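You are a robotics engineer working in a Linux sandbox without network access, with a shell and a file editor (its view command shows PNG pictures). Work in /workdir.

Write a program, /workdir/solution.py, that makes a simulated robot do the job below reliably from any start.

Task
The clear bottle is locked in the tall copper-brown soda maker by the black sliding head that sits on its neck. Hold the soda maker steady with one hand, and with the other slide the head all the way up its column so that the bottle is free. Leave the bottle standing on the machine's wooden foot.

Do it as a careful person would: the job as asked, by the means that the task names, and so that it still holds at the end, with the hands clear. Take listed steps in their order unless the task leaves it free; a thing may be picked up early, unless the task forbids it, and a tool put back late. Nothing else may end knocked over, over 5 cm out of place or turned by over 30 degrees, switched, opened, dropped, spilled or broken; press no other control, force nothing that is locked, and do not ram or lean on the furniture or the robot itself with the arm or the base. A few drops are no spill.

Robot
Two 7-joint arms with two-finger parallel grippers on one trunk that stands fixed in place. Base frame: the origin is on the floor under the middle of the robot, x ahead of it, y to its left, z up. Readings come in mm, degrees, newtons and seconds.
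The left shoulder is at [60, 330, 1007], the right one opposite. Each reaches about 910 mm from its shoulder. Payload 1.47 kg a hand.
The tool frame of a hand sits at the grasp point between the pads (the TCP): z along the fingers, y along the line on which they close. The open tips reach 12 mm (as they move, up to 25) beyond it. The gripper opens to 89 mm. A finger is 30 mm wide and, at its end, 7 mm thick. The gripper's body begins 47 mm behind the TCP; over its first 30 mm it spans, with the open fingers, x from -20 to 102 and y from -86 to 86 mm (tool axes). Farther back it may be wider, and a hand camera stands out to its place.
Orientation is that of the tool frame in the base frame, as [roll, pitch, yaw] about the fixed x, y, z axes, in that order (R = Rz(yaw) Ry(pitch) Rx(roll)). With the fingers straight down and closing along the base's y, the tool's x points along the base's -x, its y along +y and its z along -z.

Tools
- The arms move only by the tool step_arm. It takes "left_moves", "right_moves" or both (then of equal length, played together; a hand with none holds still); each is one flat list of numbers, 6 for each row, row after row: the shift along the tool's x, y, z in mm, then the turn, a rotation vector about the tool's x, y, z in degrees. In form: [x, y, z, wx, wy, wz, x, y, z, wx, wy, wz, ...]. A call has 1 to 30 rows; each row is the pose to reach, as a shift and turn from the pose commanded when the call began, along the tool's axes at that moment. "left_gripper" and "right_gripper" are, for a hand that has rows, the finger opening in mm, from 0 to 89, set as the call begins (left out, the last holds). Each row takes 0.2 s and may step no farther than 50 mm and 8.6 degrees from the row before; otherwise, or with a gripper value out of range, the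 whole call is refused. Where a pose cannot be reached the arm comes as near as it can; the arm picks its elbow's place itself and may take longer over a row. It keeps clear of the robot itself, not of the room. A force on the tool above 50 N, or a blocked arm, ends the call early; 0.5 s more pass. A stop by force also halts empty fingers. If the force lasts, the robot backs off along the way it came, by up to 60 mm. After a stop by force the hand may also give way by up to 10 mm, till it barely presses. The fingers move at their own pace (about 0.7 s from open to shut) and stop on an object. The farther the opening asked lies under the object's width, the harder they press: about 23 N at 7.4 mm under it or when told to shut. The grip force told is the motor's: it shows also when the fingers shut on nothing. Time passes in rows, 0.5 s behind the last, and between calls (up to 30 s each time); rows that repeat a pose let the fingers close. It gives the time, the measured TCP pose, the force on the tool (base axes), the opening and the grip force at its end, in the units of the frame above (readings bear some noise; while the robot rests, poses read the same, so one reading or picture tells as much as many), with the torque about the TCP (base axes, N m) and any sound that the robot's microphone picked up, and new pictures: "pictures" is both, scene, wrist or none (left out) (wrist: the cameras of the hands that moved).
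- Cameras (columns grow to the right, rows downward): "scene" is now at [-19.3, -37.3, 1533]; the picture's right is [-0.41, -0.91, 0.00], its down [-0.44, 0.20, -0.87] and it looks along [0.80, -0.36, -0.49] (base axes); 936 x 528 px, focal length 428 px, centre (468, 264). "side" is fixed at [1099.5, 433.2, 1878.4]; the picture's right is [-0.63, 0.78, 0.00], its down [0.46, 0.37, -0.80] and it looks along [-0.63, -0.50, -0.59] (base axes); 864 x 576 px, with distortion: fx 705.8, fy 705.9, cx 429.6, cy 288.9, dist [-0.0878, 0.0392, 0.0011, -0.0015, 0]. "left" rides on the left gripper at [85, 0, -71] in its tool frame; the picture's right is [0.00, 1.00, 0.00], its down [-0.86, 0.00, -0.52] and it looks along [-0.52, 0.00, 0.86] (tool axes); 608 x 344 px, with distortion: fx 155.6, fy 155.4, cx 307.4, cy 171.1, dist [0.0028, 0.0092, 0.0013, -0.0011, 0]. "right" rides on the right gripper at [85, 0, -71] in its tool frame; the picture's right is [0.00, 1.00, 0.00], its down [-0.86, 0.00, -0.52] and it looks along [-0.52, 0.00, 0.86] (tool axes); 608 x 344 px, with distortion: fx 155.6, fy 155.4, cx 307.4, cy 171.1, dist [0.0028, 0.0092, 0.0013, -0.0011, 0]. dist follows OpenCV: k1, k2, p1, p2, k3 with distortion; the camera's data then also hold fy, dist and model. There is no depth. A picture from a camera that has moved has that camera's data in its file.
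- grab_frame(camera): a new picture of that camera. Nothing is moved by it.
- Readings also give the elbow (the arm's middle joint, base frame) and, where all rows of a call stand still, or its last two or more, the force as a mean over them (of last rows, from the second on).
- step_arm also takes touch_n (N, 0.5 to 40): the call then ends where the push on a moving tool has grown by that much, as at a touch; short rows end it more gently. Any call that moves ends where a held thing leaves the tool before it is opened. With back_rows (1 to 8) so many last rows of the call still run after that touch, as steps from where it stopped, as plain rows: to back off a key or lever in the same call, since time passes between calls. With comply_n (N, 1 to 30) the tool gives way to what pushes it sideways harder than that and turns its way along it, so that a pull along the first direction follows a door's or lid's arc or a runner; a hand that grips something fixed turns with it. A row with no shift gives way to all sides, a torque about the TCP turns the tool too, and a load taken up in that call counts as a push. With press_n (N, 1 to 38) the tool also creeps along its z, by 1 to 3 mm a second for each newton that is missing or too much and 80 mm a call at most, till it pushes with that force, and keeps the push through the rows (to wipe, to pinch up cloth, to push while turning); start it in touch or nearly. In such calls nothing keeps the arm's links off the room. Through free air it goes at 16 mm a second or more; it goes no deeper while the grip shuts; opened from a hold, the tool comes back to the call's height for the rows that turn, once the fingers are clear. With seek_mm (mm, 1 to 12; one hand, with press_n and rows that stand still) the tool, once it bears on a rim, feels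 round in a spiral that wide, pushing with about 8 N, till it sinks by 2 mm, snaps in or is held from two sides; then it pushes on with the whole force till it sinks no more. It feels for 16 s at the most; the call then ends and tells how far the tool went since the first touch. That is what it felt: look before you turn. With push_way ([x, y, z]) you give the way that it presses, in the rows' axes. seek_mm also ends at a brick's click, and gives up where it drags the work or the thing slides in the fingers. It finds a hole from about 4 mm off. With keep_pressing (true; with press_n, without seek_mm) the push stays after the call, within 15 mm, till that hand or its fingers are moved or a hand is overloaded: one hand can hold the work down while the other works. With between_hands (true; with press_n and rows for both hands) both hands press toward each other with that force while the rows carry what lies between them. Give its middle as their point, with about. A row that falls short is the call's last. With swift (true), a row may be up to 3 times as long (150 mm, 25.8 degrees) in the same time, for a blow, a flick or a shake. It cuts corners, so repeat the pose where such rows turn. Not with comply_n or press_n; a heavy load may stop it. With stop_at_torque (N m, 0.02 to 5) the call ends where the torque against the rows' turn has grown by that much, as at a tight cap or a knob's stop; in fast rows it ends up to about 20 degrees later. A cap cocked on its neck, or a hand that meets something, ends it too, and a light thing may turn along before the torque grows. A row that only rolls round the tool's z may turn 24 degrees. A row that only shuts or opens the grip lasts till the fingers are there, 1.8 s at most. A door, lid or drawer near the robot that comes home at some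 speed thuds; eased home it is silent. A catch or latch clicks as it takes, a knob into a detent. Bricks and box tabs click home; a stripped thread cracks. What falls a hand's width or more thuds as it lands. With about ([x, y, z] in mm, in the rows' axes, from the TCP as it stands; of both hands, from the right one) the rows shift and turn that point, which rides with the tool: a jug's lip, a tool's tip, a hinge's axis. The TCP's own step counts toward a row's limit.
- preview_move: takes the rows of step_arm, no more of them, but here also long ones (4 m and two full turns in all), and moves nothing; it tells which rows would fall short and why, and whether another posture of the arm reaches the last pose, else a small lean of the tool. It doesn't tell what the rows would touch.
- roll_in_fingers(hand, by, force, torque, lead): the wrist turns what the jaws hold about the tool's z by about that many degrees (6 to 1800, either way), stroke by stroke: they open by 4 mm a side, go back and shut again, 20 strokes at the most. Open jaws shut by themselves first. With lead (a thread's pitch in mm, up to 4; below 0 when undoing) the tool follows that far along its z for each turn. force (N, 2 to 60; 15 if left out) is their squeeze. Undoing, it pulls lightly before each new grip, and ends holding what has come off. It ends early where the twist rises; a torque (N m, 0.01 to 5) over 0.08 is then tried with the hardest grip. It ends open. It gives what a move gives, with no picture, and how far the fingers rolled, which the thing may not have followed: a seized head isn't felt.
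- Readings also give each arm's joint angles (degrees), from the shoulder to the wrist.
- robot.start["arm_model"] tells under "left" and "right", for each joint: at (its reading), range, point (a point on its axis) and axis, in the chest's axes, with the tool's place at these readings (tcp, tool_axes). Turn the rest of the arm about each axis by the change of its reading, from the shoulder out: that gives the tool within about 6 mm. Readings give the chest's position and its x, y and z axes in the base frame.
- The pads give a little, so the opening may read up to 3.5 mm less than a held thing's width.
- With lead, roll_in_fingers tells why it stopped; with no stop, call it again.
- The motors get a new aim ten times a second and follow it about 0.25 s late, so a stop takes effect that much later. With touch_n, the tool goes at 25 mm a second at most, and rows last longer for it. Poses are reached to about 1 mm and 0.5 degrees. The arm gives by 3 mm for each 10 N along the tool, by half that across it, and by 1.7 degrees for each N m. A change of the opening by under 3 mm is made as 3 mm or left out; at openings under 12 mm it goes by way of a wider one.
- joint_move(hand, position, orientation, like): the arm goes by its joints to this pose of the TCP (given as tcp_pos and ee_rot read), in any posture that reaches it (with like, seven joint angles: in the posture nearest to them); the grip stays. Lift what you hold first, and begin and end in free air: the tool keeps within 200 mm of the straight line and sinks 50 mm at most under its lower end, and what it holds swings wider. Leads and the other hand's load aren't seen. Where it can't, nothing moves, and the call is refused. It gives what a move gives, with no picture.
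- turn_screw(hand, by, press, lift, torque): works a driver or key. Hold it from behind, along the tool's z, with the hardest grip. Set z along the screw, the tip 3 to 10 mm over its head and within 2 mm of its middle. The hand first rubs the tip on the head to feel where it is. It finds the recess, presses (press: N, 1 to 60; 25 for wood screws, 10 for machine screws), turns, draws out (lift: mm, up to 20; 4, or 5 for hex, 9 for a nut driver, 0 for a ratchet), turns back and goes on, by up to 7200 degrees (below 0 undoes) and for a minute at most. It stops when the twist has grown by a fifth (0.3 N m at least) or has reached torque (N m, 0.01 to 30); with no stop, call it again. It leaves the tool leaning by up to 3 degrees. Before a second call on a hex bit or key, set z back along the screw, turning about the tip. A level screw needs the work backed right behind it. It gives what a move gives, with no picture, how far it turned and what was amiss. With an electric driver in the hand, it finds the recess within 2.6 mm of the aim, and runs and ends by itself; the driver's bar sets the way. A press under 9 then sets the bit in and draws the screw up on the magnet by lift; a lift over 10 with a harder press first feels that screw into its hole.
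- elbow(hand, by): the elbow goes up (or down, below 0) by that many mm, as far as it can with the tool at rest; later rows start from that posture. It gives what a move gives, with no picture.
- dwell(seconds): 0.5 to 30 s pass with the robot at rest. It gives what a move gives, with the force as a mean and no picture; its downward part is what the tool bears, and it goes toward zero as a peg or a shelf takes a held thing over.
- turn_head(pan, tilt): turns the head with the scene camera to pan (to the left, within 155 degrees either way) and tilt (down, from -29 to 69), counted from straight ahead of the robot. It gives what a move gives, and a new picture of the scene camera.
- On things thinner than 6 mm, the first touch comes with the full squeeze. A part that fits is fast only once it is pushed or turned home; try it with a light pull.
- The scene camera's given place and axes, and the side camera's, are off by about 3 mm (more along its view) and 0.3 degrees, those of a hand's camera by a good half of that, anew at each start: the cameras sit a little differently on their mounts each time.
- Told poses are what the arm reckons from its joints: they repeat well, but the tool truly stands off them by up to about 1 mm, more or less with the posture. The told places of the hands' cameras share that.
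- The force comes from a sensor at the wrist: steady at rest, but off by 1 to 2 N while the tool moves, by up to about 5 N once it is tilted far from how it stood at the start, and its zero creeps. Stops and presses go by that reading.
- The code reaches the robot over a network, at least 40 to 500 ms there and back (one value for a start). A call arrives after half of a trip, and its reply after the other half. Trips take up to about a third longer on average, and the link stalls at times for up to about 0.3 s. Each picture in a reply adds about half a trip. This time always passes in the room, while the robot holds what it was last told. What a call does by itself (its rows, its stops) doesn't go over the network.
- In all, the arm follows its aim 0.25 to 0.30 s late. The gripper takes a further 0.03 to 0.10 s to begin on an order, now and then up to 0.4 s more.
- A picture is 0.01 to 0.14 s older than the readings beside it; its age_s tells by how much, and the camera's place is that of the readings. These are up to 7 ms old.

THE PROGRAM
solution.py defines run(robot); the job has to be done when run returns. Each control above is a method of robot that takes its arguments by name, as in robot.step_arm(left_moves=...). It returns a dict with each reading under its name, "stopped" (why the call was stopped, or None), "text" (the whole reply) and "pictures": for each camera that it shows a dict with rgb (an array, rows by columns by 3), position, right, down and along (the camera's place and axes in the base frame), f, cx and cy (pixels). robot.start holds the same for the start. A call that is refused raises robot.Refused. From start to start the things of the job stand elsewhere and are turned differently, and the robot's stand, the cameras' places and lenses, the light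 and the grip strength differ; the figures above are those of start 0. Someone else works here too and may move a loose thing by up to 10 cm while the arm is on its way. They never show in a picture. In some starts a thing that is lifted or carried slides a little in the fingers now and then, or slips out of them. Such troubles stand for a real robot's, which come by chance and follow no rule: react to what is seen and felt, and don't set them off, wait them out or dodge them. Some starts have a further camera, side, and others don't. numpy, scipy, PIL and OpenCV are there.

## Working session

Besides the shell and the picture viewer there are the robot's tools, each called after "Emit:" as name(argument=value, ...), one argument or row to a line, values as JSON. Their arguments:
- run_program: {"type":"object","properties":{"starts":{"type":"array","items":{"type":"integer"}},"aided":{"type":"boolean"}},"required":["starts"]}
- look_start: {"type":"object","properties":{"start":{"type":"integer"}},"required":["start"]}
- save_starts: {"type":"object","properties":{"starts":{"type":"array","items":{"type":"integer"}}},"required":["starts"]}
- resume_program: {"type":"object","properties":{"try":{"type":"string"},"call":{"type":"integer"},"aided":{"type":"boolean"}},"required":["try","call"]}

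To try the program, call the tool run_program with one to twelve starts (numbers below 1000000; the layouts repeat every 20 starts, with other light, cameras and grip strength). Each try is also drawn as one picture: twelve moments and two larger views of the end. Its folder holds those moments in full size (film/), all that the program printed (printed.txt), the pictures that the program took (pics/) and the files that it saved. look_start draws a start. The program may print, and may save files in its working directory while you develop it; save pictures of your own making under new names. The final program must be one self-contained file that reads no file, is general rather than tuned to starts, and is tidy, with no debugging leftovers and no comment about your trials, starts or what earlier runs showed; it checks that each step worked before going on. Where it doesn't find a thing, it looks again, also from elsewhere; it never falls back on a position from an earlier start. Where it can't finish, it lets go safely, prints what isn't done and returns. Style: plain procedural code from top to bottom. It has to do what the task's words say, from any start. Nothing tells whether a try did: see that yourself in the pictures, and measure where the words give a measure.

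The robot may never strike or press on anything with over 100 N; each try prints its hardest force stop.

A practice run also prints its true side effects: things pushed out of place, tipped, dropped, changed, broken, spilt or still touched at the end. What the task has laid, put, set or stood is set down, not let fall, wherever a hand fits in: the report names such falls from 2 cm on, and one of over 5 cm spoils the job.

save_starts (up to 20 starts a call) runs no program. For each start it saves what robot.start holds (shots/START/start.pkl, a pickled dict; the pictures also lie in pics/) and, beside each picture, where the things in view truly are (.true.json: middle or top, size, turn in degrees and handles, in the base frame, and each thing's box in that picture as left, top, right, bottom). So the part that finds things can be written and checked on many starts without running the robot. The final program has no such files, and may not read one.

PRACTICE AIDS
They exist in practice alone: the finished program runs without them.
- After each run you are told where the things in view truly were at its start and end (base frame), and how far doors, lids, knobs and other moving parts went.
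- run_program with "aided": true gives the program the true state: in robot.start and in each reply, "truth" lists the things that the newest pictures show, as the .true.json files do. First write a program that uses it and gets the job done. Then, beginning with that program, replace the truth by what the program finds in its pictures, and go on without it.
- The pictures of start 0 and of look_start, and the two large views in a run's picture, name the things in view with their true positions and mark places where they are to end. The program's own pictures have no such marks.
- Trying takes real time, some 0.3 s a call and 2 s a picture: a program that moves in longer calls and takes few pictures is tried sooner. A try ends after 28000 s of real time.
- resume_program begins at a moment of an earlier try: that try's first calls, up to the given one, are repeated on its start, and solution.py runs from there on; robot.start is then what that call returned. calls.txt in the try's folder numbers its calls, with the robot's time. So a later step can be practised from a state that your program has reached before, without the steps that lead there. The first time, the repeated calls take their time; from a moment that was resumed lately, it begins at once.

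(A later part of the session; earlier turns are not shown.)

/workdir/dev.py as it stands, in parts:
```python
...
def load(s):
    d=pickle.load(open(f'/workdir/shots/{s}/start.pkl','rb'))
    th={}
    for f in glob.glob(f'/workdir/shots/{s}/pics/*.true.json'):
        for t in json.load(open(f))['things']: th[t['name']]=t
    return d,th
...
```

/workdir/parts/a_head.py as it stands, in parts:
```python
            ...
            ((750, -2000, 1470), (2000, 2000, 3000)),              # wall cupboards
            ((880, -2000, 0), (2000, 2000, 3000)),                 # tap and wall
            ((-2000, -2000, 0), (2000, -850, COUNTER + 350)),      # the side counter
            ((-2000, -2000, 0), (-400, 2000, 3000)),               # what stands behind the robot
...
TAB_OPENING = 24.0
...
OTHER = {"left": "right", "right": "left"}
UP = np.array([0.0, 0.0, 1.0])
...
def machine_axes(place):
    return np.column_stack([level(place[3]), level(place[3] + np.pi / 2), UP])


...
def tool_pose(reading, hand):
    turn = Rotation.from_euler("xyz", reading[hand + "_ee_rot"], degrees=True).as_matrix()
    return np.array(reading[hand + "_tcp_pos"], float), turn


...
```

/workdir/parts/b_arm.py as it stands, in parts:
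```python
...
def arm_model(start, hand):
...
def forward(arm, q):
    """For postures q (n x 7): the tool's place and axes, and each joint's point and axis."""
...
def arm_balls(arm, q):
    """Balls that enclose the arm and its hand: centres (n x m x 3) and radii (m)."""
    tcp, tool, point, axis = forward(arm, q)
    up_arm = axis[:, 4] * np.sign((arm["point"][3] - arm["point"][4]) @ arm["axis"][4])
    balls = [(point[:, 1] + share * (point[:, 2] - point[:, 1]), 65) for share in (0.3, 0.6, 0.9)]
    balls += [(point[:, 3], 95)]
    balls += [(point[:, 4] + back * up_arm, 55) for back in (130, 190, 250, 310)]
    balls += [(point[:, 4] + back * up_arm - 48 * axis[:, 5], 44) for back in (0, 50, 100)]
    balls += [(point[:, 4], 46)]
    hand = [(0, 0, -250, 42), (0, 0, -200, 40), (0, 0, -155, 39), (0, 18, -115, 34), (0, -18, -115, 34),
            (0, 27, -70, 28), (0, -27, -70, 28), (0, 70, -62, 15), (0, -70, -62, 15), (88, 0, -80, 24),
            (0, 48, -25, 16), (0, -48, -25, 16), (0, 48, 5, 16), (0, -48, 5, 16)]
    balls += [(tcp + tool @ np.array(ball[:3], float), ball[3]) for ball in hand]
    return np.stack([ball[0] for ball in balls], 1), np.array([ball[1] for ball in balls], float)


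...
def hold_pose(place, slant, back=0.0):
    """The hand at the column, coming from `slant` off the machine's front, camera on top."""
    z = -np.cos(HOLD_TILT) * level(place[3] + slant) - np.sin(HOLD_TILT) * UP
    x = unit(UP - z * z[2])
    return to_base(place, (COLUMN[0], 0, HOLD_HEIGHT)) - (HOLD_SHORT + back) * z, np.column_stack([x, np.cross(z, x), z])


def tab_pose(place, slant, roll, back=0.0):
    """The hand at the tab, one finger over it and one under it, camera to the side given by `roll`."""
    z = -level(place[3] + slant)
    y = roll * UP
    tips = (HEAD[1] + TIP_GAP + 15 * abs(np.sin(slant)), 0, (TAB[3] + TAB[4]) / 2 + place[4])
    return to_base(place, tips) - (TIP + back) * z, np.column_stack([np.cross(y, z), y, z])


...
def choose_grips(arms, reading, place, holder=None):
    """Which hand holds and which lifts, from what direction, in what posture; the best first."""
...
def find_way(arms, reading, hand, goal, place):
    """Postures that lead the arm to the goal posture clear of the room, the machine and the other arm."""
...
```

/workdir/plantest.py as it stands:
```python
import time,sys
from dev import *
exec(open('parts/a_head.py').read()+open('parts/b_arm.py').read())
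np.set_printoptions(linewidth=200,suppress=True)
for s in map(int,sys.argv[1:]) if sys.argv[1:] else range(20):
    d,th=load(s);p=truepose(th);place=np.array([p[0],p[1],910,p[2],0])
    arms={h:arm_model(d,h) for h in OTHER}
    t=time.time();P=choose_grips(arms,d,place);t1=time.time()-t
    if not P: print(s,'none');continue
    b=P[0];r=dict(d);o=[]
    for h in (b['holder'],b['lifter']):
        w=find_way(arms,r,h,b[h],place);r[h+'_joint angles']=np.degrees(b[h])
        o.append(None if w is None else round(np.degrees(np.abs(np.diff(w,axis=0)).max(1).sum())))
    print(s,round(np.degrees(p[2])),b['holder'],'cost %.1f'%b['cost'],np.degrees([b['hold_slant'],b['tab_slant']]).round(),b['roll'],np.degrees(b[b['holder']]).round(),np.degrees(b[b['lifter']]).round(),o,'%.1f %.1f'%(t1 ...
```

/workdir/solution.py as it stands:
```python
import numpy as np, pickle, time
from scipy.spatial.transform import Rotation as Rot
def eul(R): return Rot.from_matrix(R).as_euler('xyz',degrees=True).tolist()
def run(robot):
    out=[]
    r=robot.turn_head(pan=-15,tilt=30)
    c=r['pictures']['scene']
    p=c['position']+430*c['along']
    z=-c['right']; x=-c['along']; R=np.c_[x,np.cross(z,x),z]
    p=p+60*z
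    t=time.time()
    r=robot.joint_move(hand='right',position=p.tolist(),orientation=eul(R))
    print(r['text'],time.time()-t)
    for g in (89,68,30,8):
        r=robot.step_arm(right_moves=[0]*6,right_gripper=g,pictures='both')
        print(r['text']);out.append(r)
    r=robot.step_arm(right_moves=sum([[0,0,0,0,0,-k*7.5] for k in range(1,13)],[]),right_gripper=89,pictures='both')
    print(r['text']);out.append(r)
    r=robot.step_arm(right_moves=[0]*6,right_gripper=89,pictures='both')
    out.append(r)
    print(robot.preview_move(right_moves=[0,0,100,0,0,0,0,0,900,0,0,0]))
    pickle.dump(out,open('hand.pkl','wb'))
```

View /workdir/pics/balls.png

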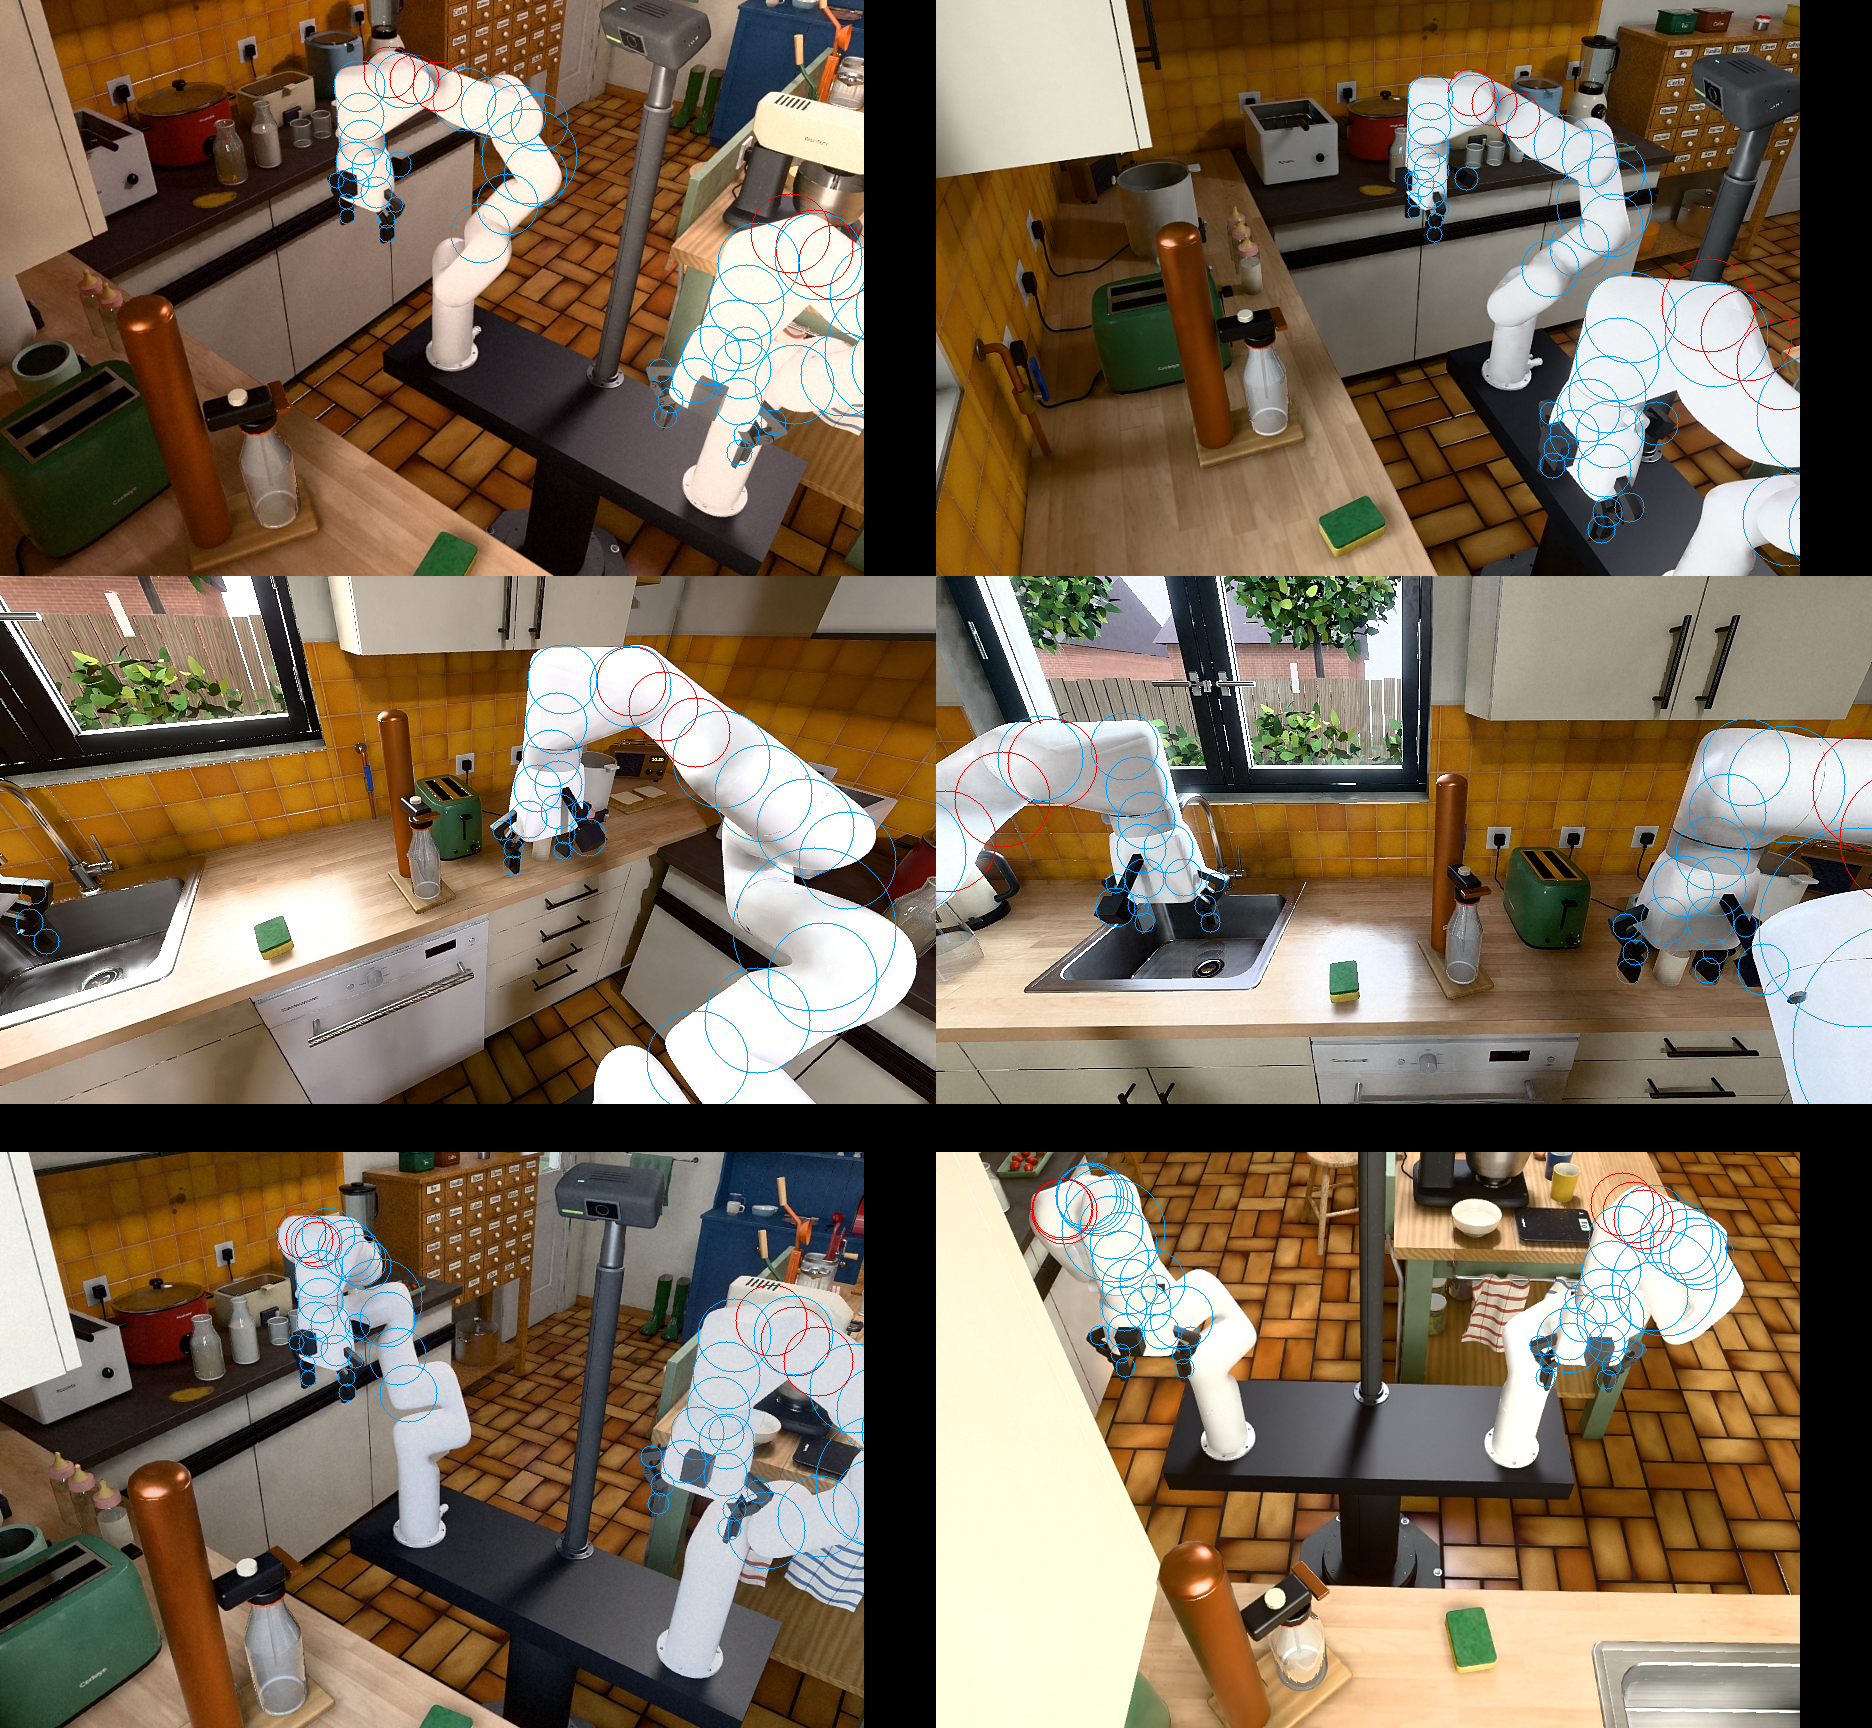

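```bash
cd /workdir; python3 - <<'E'
s=open('parts/b_arm.py').read()
s=s.replace("""    up_arm = axis[:, 4] * np.sign((arm["point"][3] - arm["point"][4]) @ arm["axis"][4])
""","""    mirror = np.sign((arm["point"][3] - arm["point"][4]) @ arm["axis"][4])
    up_arm, fork = mirror * axis[:, 4], mirror * axis[:, 5]
""").replace("back * up_arm - 48 * axis[:, 5]","back * up_arm + 48 * fork").replace("balls += [(point[:, 3], 95)]","balls += [(point[:, 3] + aside * axis[:, 3], 70) for aside in (-55, 55)]")
open('parts/b_arm.py','w').write(s)
s=open('parts/a_head.py').read()
s=s.replace("""            ((880, -2000, 0), (2000, 2000, 3000)),                 # tap and wall
""","""            ((850, 300, 0), (2000, 2000, 3000)),                   # the tap
            ((1060, -2000, 0), (2000, 2000, 3000)),                # the wall
""")
open('parts/a_head.py','w').write(s)
E
cat > parts/d_aided.py <<'E'
import pickle
LOG=[]
def truth_place(r):
    th={t['name']:t for t in r['truth']}
    m=th['soda maker'];a=np.radians(m['yaw']-90)
    return np.array([m['centre'][0],m['centre'][1],910,a%(2*np.pi),152-th['soda maker head']['now']])
def show(tag,r):
    LOG.append((tag,r))
    print(tag,'t',r['clock'],r['stopped'],[l for l in r['text'].split('\n') if 'sound' in l or 'short' in l])
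    for h in OTHER: print('   ',h,r[h+'_tcp_pos'],r[h+'_ee_rot'],'F',r[h+'_contact_force'],'M',r[h+'_moment'],'w',r[h+'_gripper_width'],r[h+'_finger_force'],r[h+'_joint angles'])
    for t in r.get('truth',[]):
        if 'soda' in t['name']: print('      ',t['name'],t['centre'],t.get('yaw'),t.get('tilt'),t.get('now'),end='')
    print()
def rows_to(r,hand,position,turn,step=25.0):
    p,R=tool_pose(r,hand)
    shift=R.T@(position-p);spin=Rotation.from_matrix(R.T@turn).as_rotvec(degrees=True)
    n=int(min(30,max(1,np.ceil(np.linalg.norm(shift)/step),np.ceil(np.linalg.norm(spin)/5))))
    return (np.arange(1,n+1)[:,None]/n*np.r_[shift,spin]).ravel().tolist()
def go(robot,r,hand,pose,step=25.0,gripper=None,**kw):
    kw[hand+'_moves']=rows_to(r,hand,*pose,step)
    if gripper is not None: kw[hand+'_gripper']=gripper
    return robot.step_arm(**kw)
def travel(robot,arms,r,hand,goal,place):
    way=find_way(arms,r,hand,goal,place)
    n=int(np.ceil(np.degrees(np.abs(np.diff(way,axis=0)).max(1).sum())/45))
    for k in np.round(np.linspace(0,len(way)-1,n+1)).astype(int)[1:]:
        p,R,_,_=forward(arms[hand],way[k][None])
        r=robot.joint_move(hand=hand,position=p[0].tolist(),orientation=Rotation.from_matrix(R[0]).as_euler('xyz',degrees=True).tolist(),like=np.degrees(way[k]).tolist())
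        print('hop',hand,np.degrees(way[k]).round(),r[hand+'_joint angles'],r['clock'],r['stopped'])
    return r
def run(robot):
    r=robot.start;arms={h:arm_model(r,h) for h in OTHER};place=truth_place(r)
    r=robot.turn_head(pan=float(np.degrees(np.arctan2(place[1],place[0]))),tilt=30);LOG.append(('head',r))
    plan=choose_grips(arms,r,place)[0];print(plan)
    H,L=plan['holder'],plan['lifter']
    try:
        r=travel(robot,arms,r,H,plan[H],place)
        r=travel(robot,arms,r,L,plan[L],place)
        r=robot.step_arm(left_moves=[0]*6,right_moves=[0]*6,pictures='both',**{L+'_gripper':TAB_OPENING});show('standoff',r)
        place=truth_place(r)
        r=go(robot,r,H,hold_pose(place,plan['hold_slant'],60),pictures='both');show('hold60',r)
        r=go(robot,r,H,hold_pose(place,plan['hold_slant']),5,touch_n=6);show('hold0',r)
        r=robot.step_arm(pictures='both',**{H+'_moves':[0]*6,H+'_gripper':0});show('gripped',r)
        r=go(robot,r,L,tab_pose(place,plan['tab_slant'],plan['roll'],35),pictures='both');show('tab35',r)
        r=go(robot,r,L,tab_pose(place,plan['tab_slant'],plan['roll']),4,touch_n=6);show('tab0',r)
        r=robot.step_arm(pictures='both',**{L+'_moves':[0]*6,L+'_gripper':0});show('pinched',r)
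        for dz in (5,10,25,50,50):
            up=tool_pose(r,L)[1].T@UP
            n=max(2,dz//5)
            r=robot.step_arm(pictures='scene' if dz==50 else 'none',**{L+'_moves':sum([list(up*dz*k/n)+[0,0,0] for k in range(1,n+1)],[])});show('lift%d'%dz,r)
        r=robot.step_arm(pictures='both',touch_n=8,**{L+'_moves':sum([list(up*1.5*k)+[0,0,0] for k in range(1,21)],[])});show('top',r)
        r=robot.step_arm(**{L+'_moves':[0]*6,L+'_gripper':30});show('open',r)
        r=robot.step_arm(**{L+'_moves':sum([[0,0,-10*k,0,0,0] for k in range(1,11)],[])});show('back',r)
        r=robot.step_arm(**{H+'_moves':[0]*6,H+'_gripper':89});show('open',r)
        r=robot.step_arm(**{H+'_moves':sum([[0,0,-10*k,0,0,0] for k in range(1,14)],[])});show('back',r)
        r=robot.step_arm(left_moves=[0]*6,right_moves=[0]*6,pictures='both');show('end',r)
    finally:
        pickle.dump(LOG,open('log.pkl','wb'))
E
cat parts/a_head.py parts/b_arm.py parts/d_aided.py > solution.py; python3 plantest.py 3 9 17 11 7
```

```text
3 165 right cost 6.5 [ 75. -12.] -1 [-46.  49.  77.  87.  31.  27. -84.] [ 32.   1.  -6. 138.  -2. -49. -89.] [157, 174] 2.2 2.7
9 181 right cost 8.7 [ 70. -12.] -1 [-53.  56.  69.  65.  27.  66. -87.] [  46.   12.   14.  103. -113.   54.   31.] [243, 174] 1.7 2.0
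17 187 right cost 13.8 [ 70. -24.] -1 [-36.  53.  30.  44.  54.  93. -93.] [   4.   31.   73.  103. -129.   70.   21.] [171, 168] 1.6 2.2
11 196 left cost 4.7 [-82. -12.] 1 [  43.   18.  -33.   96.   99.   56. -107.] [  28.  -41.    0.  151. -127.   31.   41.] [138, 146] 3.2 3.5
7 197 left cost 4.7 [-90.   0.] 1 [  59.   13.  -47.  104.   99.   62. -109.] [ -1. -66.  24. 160. 143.  11. 148.] [137, 200] 3.4 3.9
```

Emit:
run_program(
  starts=[14],
  aided=true,
)

```text
start 14: the program ran to its end; ended at 56 s after 26 calls; force stops 0; side effects: none; picture: runs/003_start14/film.png
truly, at the start (base frame, mm): soda maker middle [674.0, -44.0, 1144.0], turned -113.0 degrees; soda maker head middle [643.0, -31.0, 1158.0], slid to 152.0 (shut 0.0, open 155.0); soda bottle middle [632.0, -26.0, 1028.0], turned -23.0 degrees; gas button middle [651.0, -34.0, 1189.0], slid to -0.0 (shut 0.0, open 6.0)
truly, at the end (base frame, mm): soda maker middle [669.0, -40.0, 1144.0], turned -111.0 degrees; soda maker head middle [638.0, -27.0, 1310.0], slid to 0.0 (shut 0.0, open 155.0); soda bottle middle [627.0, -23.0, 1028.0], turned -21.0 degrees; gas button middle [646.0, -31.0, 1341.0], slid to -0.0 (shut 0.0, open 6.0); toaster cancel button middle [725.0, -380.0, 948.0], slid to -0.0 (shut 0.0, open 2.0); toaster lever middle [831.0, -410.0, 1036.0], slid to -0.0 (shut 0.0, open 76.0); toaster browning dial middle [722.0, -440.0, 948.0], turned to 100.0 degrees (shut 0.0, open 250.0); toaster middle [862.0, -410.0, 1005.0], turned -90.0 degrees; sponge middle [620.0, 130.0, 926.0]; dishwasher stop cock middle [1074.0, -210.0, 1090.0], turned to 0.0 degrees (shut 0.0, open 90.0); dishwasher program dial middle [523.0, -60.0, 777.0], turned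 to 0.0 degrees (shut 0.0, open 240.0)
truly, parts that move: soda maker head slides from 0 (shut) to 155 (open) mm: 152 at the start, -0 to 152 on the way, 0 at the end; gas button slides from 0 (shut) to 6 (open) mm: -0 at the start, -0 to -0 on the way, -0 at the end; toaster browning dial turns from 0 (shut) to 250 (open) degrees: 100 at the start, 100 to 100 on the way, 100 at the end; toaster lever slides from 0 (shut) to 76 (open) mm: -0 at the start, -0 to -0 on the way, -0 at the end; dishwasher program dial turns from 0 (shut) to 240 (open) degrees: 0 at the start, 0 to 0 on the way, 0 at the end; dishwasher stop cock turns from 0 (shut) to 90 (open) degrees: 0 at the start, 0 to 0 on the way, 0 at the end; toaster cancel button slides from 0 (shut) to 2 (open) mm: -0 at the start, -0 to -0 on the way, -0 at the end
.0, 1032.0] -22.0 1 None
open t 47.2 None []
    left [581.9, 1.3, 1327.9] [-91.8, -0.3, -124.9] F [2.1, 1.9, -1.3] M [-0.26, -0.28, -0.48] w 29.6 0.1 [45.4, -6.1, -17.8, 115.1, -22.8, -18.6, -70.1]
    right [722.5, -67.8, 1118.9] [-179.7, -78.0, 67.0] F [-4.7, 1.6, 0.5] M [0.18, 0.11, -0.04] w 67.6 28.1 [30.2, 25.8, -29.1, 89.4, 99.3, 66.1, -108.6]
       soda maker [669.0, -40.0, 1145.0] -112.0 0 None       soda maker head [639.0, -28.0, 1311.0] None None 0.0       soda bottle [627.0, -23.0, 1029.0] -22.0 0 None
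back t 49.9 None []
    left [495.6, 60.2, 1337.7] [-90.1, 0.1, -125.3] F [4.0, 1.3, -3.1] M [-0.3, -0.36, -0.5] w 29.6 0.1 [38.7, -26.4, -11.0, 133.2, -21.5, -17.8, -74.5]
    right [722.5, -67.6, 1118.5] [179.5, -78.0, 67.9] F [-5.5, 1.7, 0.4] M [0.28, 0.08, 0.2] w 67.6 27.4 [30.2, 25.9, -29.1, 89.3, 99.2, 66.1, -108.7]
       soda maker [669.0, -40.0, 1144.0] -111.0 0 None       soda maker head [638.0, -27.0, 1310.0] None None 0.0       soda bottle [627.0, -23.0, 1028.0] -21.0 0 None
open t 51.0 None []
    left [496.0, 60.0, 1337.8] [-90.1, 0.1, -125.3] F [4.0, 1.4, -2.9] M [-0.3, -0.34, -0.51] w 29.6 0.1 [38.8, -26.3, -11.0, 133.1, -21.5, -17.8, -74.5]
    right [725.4, -71.7, 1118.9] [179.5, -77.9, 67.4] F [-0.1, 0.1, -0.2] M [0.08, 0.08, -0.1] w 88.8 0.0 [30.0, 26.0, -29.3, 89.2, 99.4, 66.0, -108.6]
       soda maker [669.0, -40.0, 1144.0] -111.0 0 None       soda maker head [638.0, -27.0, 1310.0] None None 0.0       soda bottle [627.0, -23.0, 1028.0] -21.0 0 None
back t 54.3 None []
    left [496.0, 60.1, 1337.8] [-90.1, 0.1, -125.3] F [4.0, 1.5, -2.7] M [-0.29, -0.32, -0.52] w 29.6 0.0 [38.8, -26.3, -11.0, 133.1, -21.5, -17.8, -74.5]
    right [675.1, -188.9, 1146.5] [179.5, -78.0, 67.4] F [0.1, 0.0, -0.4] M [0.11, 0.06, -0.07] w 88.8 0.0 [23.0, 14.2, -33.4, 100.3, 90.8, 76.1, -110.0]
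       soda maker [669.0, -40.0, 1144.0] -111.0 0 None       soda maker head [638.0, -27.0, 1310.0] None None 0.0       soda bottle [627.0, -23.0, 1028.0] -21.0 0 None
end t 55.2 None []
    left [496.0, 60.1, 1337.8] [-90.1, 0.1, -125.3] F [4.0, 1.4, -2.9] M [-0.29, -0.35, -0.51] w 29.6 0.1 [38.8, -26.3, -11.0, 133.1, -21.5, -17.8, -74.5]
    right [675.3, -188.4, 1146.2] [179.5, -77.9, 67.4] F [0.1, 0.0, -0.7] M [0.14, 0.06, -0.05] w 88.8 0.0 [23.0, 14.2, -33.4, 100.2, 90.8, 76.1, -110.0]
       soda maker [669.0, -40.0, 1144.0] -111.0 0 None       soda maker head [638.0, -27.0, 1310.0] None None 0.0       soda bottle [627.0, -23.0, 1028.0] -21.0 0 None
```

```bash
cd /workdir; cut -c1-230 runs/003_start14/printed.txt | head -70
```

```text
{'cost': np.float64(3.591525709080192), 'holder': 'right', 'lifter': 'left', 'hold_slant': np.float64(1.5707963267948966), 'tab_slant': np.float64(-0.20943951023931956), 'roll': -1, 'right': array([ 0.45334693,  0.25248622, -0.670
        1.36797875, -1.91945888]), 'left': array([ 0.79751041, -0.2471325 , -0.28877989,  2.67843773, -0.12307929,
       -0.86744776, -1.56103465])}
hop right [  47.  -24.  -49.  101.   19.  112. -139.] [47.5, -23.9, -48.6, 100.9, 18.8, 111.7, -139.2] 6.5 None
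hop right [  36.   -4.  -50.  103.   57.   97. -126.] [34.2, -3.6, -48.5, 102.3, 57.0, 97.4, -125.8] 8.1 None
hop right [  26.   14.  -38.  101.   91.   78. -110.] [24.9, 14.5, -37.3, 100.1, 90.6, 78.5, -109.7] 9.7 None
hop left [  81.  -38.   -6.  131.  -30.   89. -114.] [79.7, -38.0, -4.6, 130.6, -29.5, 88.9, -115.1] 11.6 None
hop left [  73.  -28.    6.  149.  -27.   48. -105.] [72.1, -28.1, 6.6, 149.3, -27.1, 47.6, -105.3] 13.3 None
hop left [  60.  -20.   -0.  154.  -19.    0. -100.] [61.1, -20.4, -1.6, 153.5, -23.2, 0.3, -96.6] 15.1 None
hop left [ 46. -14. -17. 153.  -7. -50. -89.] [44.4, -14.3, -15.8, 153.5, -8.2, -49.5, -88.4] 17.1 None
standoff t 18.6 None []
    left [491.9, 63.9, 1167.6] [-90.2, -0.1, -124.9] F [4.0, 1.2, -2.6] M [-0.26, -0.3, -0.47] w 23.6 0.1 [44.3, -14.3, -15.2, 153.6, -7.0, -49.5, -89.1]
    right [671.7, -198.4, 1148.4] [179.9, -77.8, 67.3] F [0.1, -0.1, -0.2] M [0.08, 0.09, -0.06] w 88.8 0.0 [25.0, 14.4, -37.3, 100.3, 90.6, 78.2, -109.8]
       soda maker [674.0, -44.0, 1144.0] -113.0 0 None       soda maker head [643.0, -31.0, 1158.0] None None 152.0       soda bottle [632.0, -26.0, 1028.0] -23.0 0 None
hold60 t 20.4 None []
    left [491.9, 63.9, 1167.6] [-90.1, -0.1, -124.9] F [4.0, 1.0, -2.9] M [-0.29, -0.34, -0.46] w 23.6 0.0 [44.3, -14.3, -15.2, 153.6, -7.0, -49.5, -89.1]
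    right [702.6, -126.3, 1132.3] [-179.6, -78.3, 66.6] F [0.0, -0.4, -0.1] M [0.07, 0.09, -0.05] w 88.8 0.0 [28.1, 20.3, -32.6, 95.3, 96.3, 71.3, -109.6]
       soda maker [674.0, -44.0, 1144.0] -113.0 0 None       soda maker head [643.0, -31.0, 1158.0] None None 152.0       soda bottle [632.0, -26.0, 1028.0] -23.0 0 None
hold0 t 23.9 None []
    left [492.0, 64.0, 1167.6] [-90.2, -0.1, -124.9] F [4.1, 1.1, -3.2] M [-0.31, -0.38, -0.47] w 23.6 0.0 [44.3, -14.3, -15.2, 153.6, -7.0, -49.5, -89.1]
    right [725.2, -71.7, 1119.0] [-179.8, -78.0, 66.7] F [0.2, 0.0, 0.1] M [0.03, 0.1, -0.04] w 88.8 0.0 [30.1, 25.9, -29.4, 89.2, 99.5, 66.0, -108.5]
       soda maker [674.0, -44.0, 1144.0] -113.0 0 None       soda maker head [643.0, -31.0, 1158.0] None None 152.0       soda bottle [632.0, -26.0, 1028.0] -23.0 0 None
gripped t 25.4 None []
    left [492.0, 63.8, 1167.6] [-90.2, -0.1, -124.9] F [3.9, 1.1, -3.2] M [-0.3, -0.39, -0.46] w 23.6 0.0 [44.3, -14.3, -15.2, 153.6, -7.0, -49.5, -89.1]
    right [725.9, -73.1, 1118.8] [179.9, -77.9, 66.6] F [-0.1, -2.1, 0.1] M [-0.1, 0.07, -0.64] w 67.6 28.1 [30.1, 25.8, -29.5, 89.4, 99.5, 65.6, -108.6]
       soda maker [673.0, -44.0, 1144.0] -113.0 0 None       soda maker head [642.0, -31.0, 1158.0] None None 152.0       soda bottle [632.0, -26.0, 1028.0] -23.0 0 None
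tab35 t 27.1 None []
    left [554.7, 20.0, 1168.5] [-89.8, 0.1, -124.8] F [3.6, 1.7, -2.7] M [-0.27, -0.33, -0.51] w 23.6 0.0 [44.3, 0.6, -15.5, 138.4, -7.9, -49.5, -84.8]
    right [725.1, -72.9, 1118.9] [179.8, -77.9, 66.8] F [2.0, -2.3, 0.0] M [0.34, 0.2, 0.32] w 67.6 27.6 [30.2, 25.7, -29.5, 89.5, 99.4, 65.6, -108.6]
       soda maker [672.0, -43.0, 1144.0] -113.0 0 None       soda maker head [641.0, -30.0, 1158.0] None None 152.0       soda bottle [631.0, -26.0, 1028.0] -23.0 0 None
tab0 t 29.8 None []
    left [581.9, 0.4, 1167.8] [-89.8, 0.1, -125.3] F [3.9, 1.6, -3.0] M [-0.3, -0.36, -0.52] w 23.6 0.0 [43.5, 6.5, -15.4, 131.3, -9.6, -48.5, -81.9]
    right [724.9, -72.6, 1118.9] [179.7, -77.9, 67.0] F [0.0, -2.9, -0.3] M [0.18, -0.05, 0.45] w 67.6 28.3 [30.1, 25.8, -29.4, 89.3, 99.3, 65.9, -108.6]
       soda maker [672.0, -43.0, 1144.0] -112.0 0 None       soda maker head [641.0, -31.0, 1158.0] None None 152.0       soda bottle [630.0, -26.0, 1028.0] -22.0 0 None
pinched t 31.1 None []
    left [581.7, 0.7, 1168.4] [-90.0, 0.0, -125.3] F [4.7, 0.8, -2.6] M [-0.19, -0.43, 0.06] w 10.0 28.1 [43.5, 6.3, -15.4, 131.3, -9.6, -48.1, -81.8]
    right [725.0, -72.4, 1118.9] [179.7, -77.9, 67.0] F [-0.8, -0.6, -0.2] M [-0.01, -0.3, -0.92] w 67.6 28.0 [30.1, 25.8, -29.4, 89.3, 99.3, 65.8, -108.6]
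       soda maker [672.0, -43.0, 1144.0] -112.0 0 None       soda maker head [641.0, -30.0, 1158.0] None None 152.0       soda bottle [630.0, -26.0, 1028.0] -22.0 0 None
lift5 t 32.4 None []
    left [581.9, 0.6, 1168.7] [-90.5, 0.0, -125.2] F [2.8, 1.0, -10.9] M [-0.36, -0.1, -0.69] w 10.0 27.9 [43.5, 5.9, -15.3, 131.3, -9.5, -47.1, -82.0]
    right [725.4, -72.1, 1118.8] [179.9, -77.9, 66.8] F [-0.6, -1.2, 0.2] M [0.12, 0.4, 0.01] w 67.6 27.9 [30.1, 25.8, -29.4, 89.3, 99.4, 65.7, -108.5]
       soda maker [672.0, -43.0, 1144.0] -112.0 0 None       soda maker head [641.0, -30.0, 1158.0] None None 152.0       soda bottle [630.0, -26.0, 1028.0] -22.0 0 None
lift10 t 33.5 None []
    left [583.1, 0.1, 1173.5] [-91.5, -0.3, -125.1] F [6.4, 0.4, -19.9] M [-0.09, 0.07, -0.24] w 10.0 28.3 [43.6, 4.7, -15.2, 131.0, -9.7, -44.6, -81.7]
    right [725.1, -71.4, 1119.8] [-173.6, -77.8, 60.6] F [-0.5, -0.3, 2.7] M [0.31, 0.65, -0.3] w 67.6 27.5 [29.9, 26.0, -29.4, 89.0, 99.1, 66.2, -107.0]
       soda maker [673.0, -43.0, 1146.0] -112.0 1 None       soda maker head [642.0, -31.0, 1161.0] None None 152.0       soda bottle [628.0, -25.0, 1032.0] -22.0 1 None
lift25 t 35.2 None []
    left [583.1, 0.4, 1199.7] [-91.6, -0.3, -125.2] F [7.9, 0.0, -21.0] M [-0.1, 0.07, -0.18] w 10.0 28.2 [43.4, 1.8, -15.0, 129.3, -10.6, -40.0, -81.3]
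    right [724.2, -70.7, 1119.9] [-172.5, -77.9, 59.5] F [-2.5, 0.4, 3.0] M [0.44, 0.83, -0.28] w 67.6 27.4 [30.0, 25.8, -29.3, 89.2, 99.2, 66.2, -106.8]
       soda maker [672.0, -43.0, 1147.0] -112.0 2 None       soda maker head [642.0, -30.0, 1187.0] None None 127.1       soda bottle [627.0, -24.0, 1033.0] -22.0 2 None
lift50 t 37.9 None []
    left [583.0, 1.0, 1249.0] [-91.6, -0.3, -125.1] F [8.9, -1.2, -21.6] M [-0.3, 0.16, -0.49] w 10.0 27.6 [43.0, -2.3, -14.6, 125.1, -12.7, -31.8, -79.6]
    right [723.2, -69.6, 1119.8] [-173.4, -78.0, 60.5] F [-5.2, 0.7, 2.4] M [0.42, 0.77, -0.2] w 68.0 28.0 [30.1, 25.7, -29.2, 89.4, 99.3, 66.2, -107.2]
       soda maker [671.0, -41.0, 1147.0] -112.0 2 None       soda maker head [642.0, -30.0, 1237.0] None None 77.2       soda bottle [626.0, -23.0, 1032.0] -22.0 2 None
lift50 t 40.7 None []
    left [582.6, 1.4, 1297.9] [-91.5, -0.2, -125.0] F [9.8, -0.7, -21.8] M [-0.22, 0.03, -0.32] w 10.0 27.3 [43.2, -5.1, -15.0, 119.6, -16.7, -23.9, -76.0]
    right [722.5, -68.4, 1119.7] [-174.8, -78.0, 62.1] F [-6.8, 1.2, 1.8] M [0.44, 0.47, -0.18] w 68.0 27.6 [30.1, 25.7, -29.2, 89.4, 99.3, 66.2, -107.6]
       soda maker [670.0, -40.0, 1146.0] -112.0 1 None       soda maker head [642.0, -29.0, 1286.0] None None 27.5       soda bottle [625.0, -23.0, 1032.0] -22.0 1 None
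top t 45.5 None []
    left [583.3, 1.2, 1325.8] [-91.7, -0.3, -124.9] F [9.7, -0.1, -23.9] M [-0.29, 0.04, -0.48] w 10.0 27.9 [45.2, -5.9, -17.6, 115.3, -22.1, -19.0, -70.7]
    right [722.8, -67.9, 1119.7] [-174.8, -78.0, 62.3] F [-5.6, 1.4, 2.9] M [0.28, 0.73, 0.05] w 68.0 28.1 [30.0, 25.8, -29.1, 89.2, 99.2, 66.4, -107.4]
       soda maker [670.0, -40.0, 1146.0] -112.0 1 None       soda maker head [642.0, -29.0, 1313.0] None None -0.0       soda bottle [625.0, -23.0, 1032.0] -22.0 1 None
open t 47.2 None []
    left [581.9, 1.3, 1327.9] [-91.8, -0.3, -124.9] F [2.1, 1.9, -1.3] M [-0.26, -0.28, -0.48] w 29.6 0.1 [45.4, -6.1, -17.8, 115.1, -22.8, -18.6, -70.1]
    right [722.5, -67.8, 1118.9] [-179.7, -78.0, 67.0] F [-4.7, 1.6, 0.5] M [0.18, 0.11, -0.04] w 67.6 28.1 [30.2, 25.8, -29.1, 89.4, 99.3, 66.1, -108.6]
       soda maker [669.0, -40.0, 1145.0] -112.0 0 None       soda maker head [639.0, -28.0, 1311.0] None None 0.0       soda bottle [627.0, -23.0, 1029.0] -22.0 0 None
back t 49.9 None []
    left [495.6, 60.2, 1337.7] [-90.1, 0.1, -125.3] F [4.0, 1.3, -3.1] M [-0.3, -0.36, -0.5] w 29.6 0.1 [38.7, -26.4, -11.0, 133.2, -21.5, -17.8, -74.5]
    right [722.5, -67.6, 1118.5] [179.5, -78.0, 67.9] F [-5.5, 1.7, 0.4] M [0.28, 0.08, 0.2] w 67.6 27.4 [30.2, 25.9, -29.1, 89.3, 99.2, 66.1, -108.7]
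       soda maker [669.0, -40.0, 1144.0] -111.0 0 None       soda maker head [638.0, -27.0, 1310.0] None None 0.0       soda bottle [627.0, -23.0, 1028.0] -21.0 0 None
```

View /workdir/runs/003_start14/film.png

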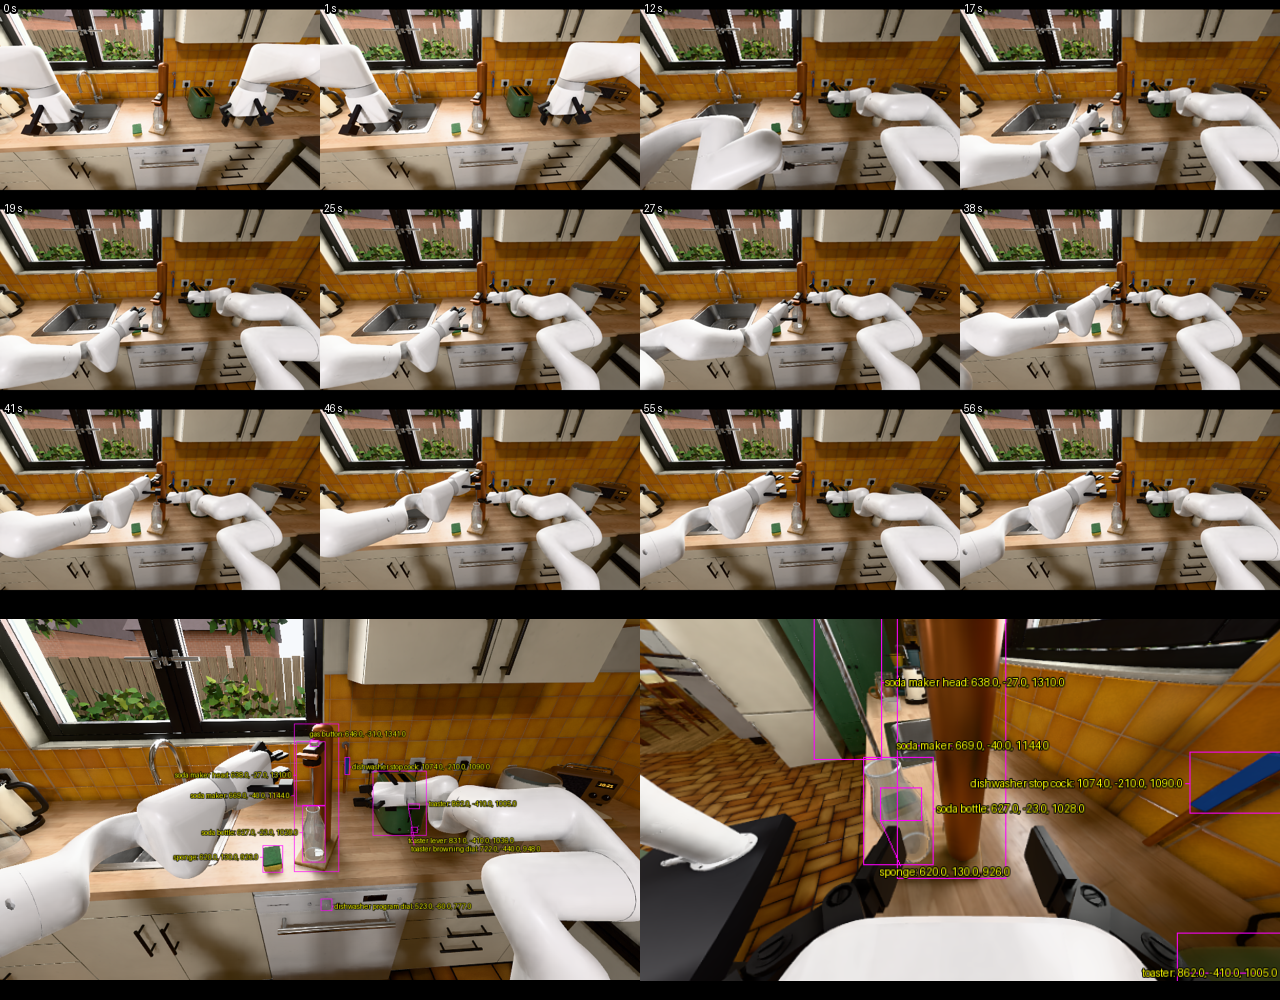

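```bash
cd /workdir; python3 - <<'E'
s=open('parts/d_aided.py').read()
s=s.replace("""        for dz in (5,10,25,50,50):""","""        R=tool_pose(r,H)[1];A=machine_axes(place)
        row=np.r_[R.T@(-10*UP+3*A[:,0]),R.T@A[:,1]*1.5]
        r=robot.step_arm(**{H+'_moves':np.r_[np.outer([.2,.4,.6,.8,1,1,1],row).ravel()].tolist()});show('preload',r)
        for dz in (10,10,20,50,50):""")
s=s.replace("""        r=robot.step_arm(**{L+'_moves':[0]*6,L+'_gripper':30});show('open',r)
""","""        r=robot.step_arm(**{L+'_moves':sum([list(-up*2*min(k,5))+[0,0,0] for k in range(1,8)],[])});show('relax',r)
        r=robot.step_arm(**{L+'_moves':[0]*6,L+'_gripper':45});show('open',r)
""").replace("""        r=robot.step_arm(**{H+'_moves':[0]*6,H+'_gripper':89})""","""        r=robot.step_arm(**{H+'_moves':np.r_[np.outer([.2,.4,.6,.8,1,1,1],-row).ravel()].tolist()});show('unload',r)
        r=robot.step_arm(**{H+'_moves':[0]*6,H+'_gripper':89})""")
s=s.replace("    LOG.append((tag,r))\n","    LOG.append((tag,r))\n    if tag!='end': return\n")
open('parts/d_aided.py','w').write(s)
E
cat parts/a_head.py parts/b_arm.py parts/d_aided.py > solution.py
cat > showlog.py <<'E'
import pickle,sys,numpy as np
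for run in sys.argv[1:]:
    L=pickle.load(open(run+'/log.pkl','rb'));print('==',run)
    for tag,r in L:
        th={t['name']:t for t in r.get('truth',[])}
        m=th.get('soda maker',{});b=th.get('soda bottle',{})
        print('%-8s'%tag,*['%s%s F%s w%s/%s'%(h[0],np.round(r[h+'_tcp_pos']).astype(int).tolist(),np.round(r[h+'_contact_force']).astype(int).tolist(),r[h+'_gripper_width'],round(r[h+'_finger_force'])) for h in('left','right')],[int(v) for v in m.get('centre',[])],m.get('tilt'),th.get('soda maker head',{}).get('now'),r['stopped'] or '')
E
```

```text
(no output)
```

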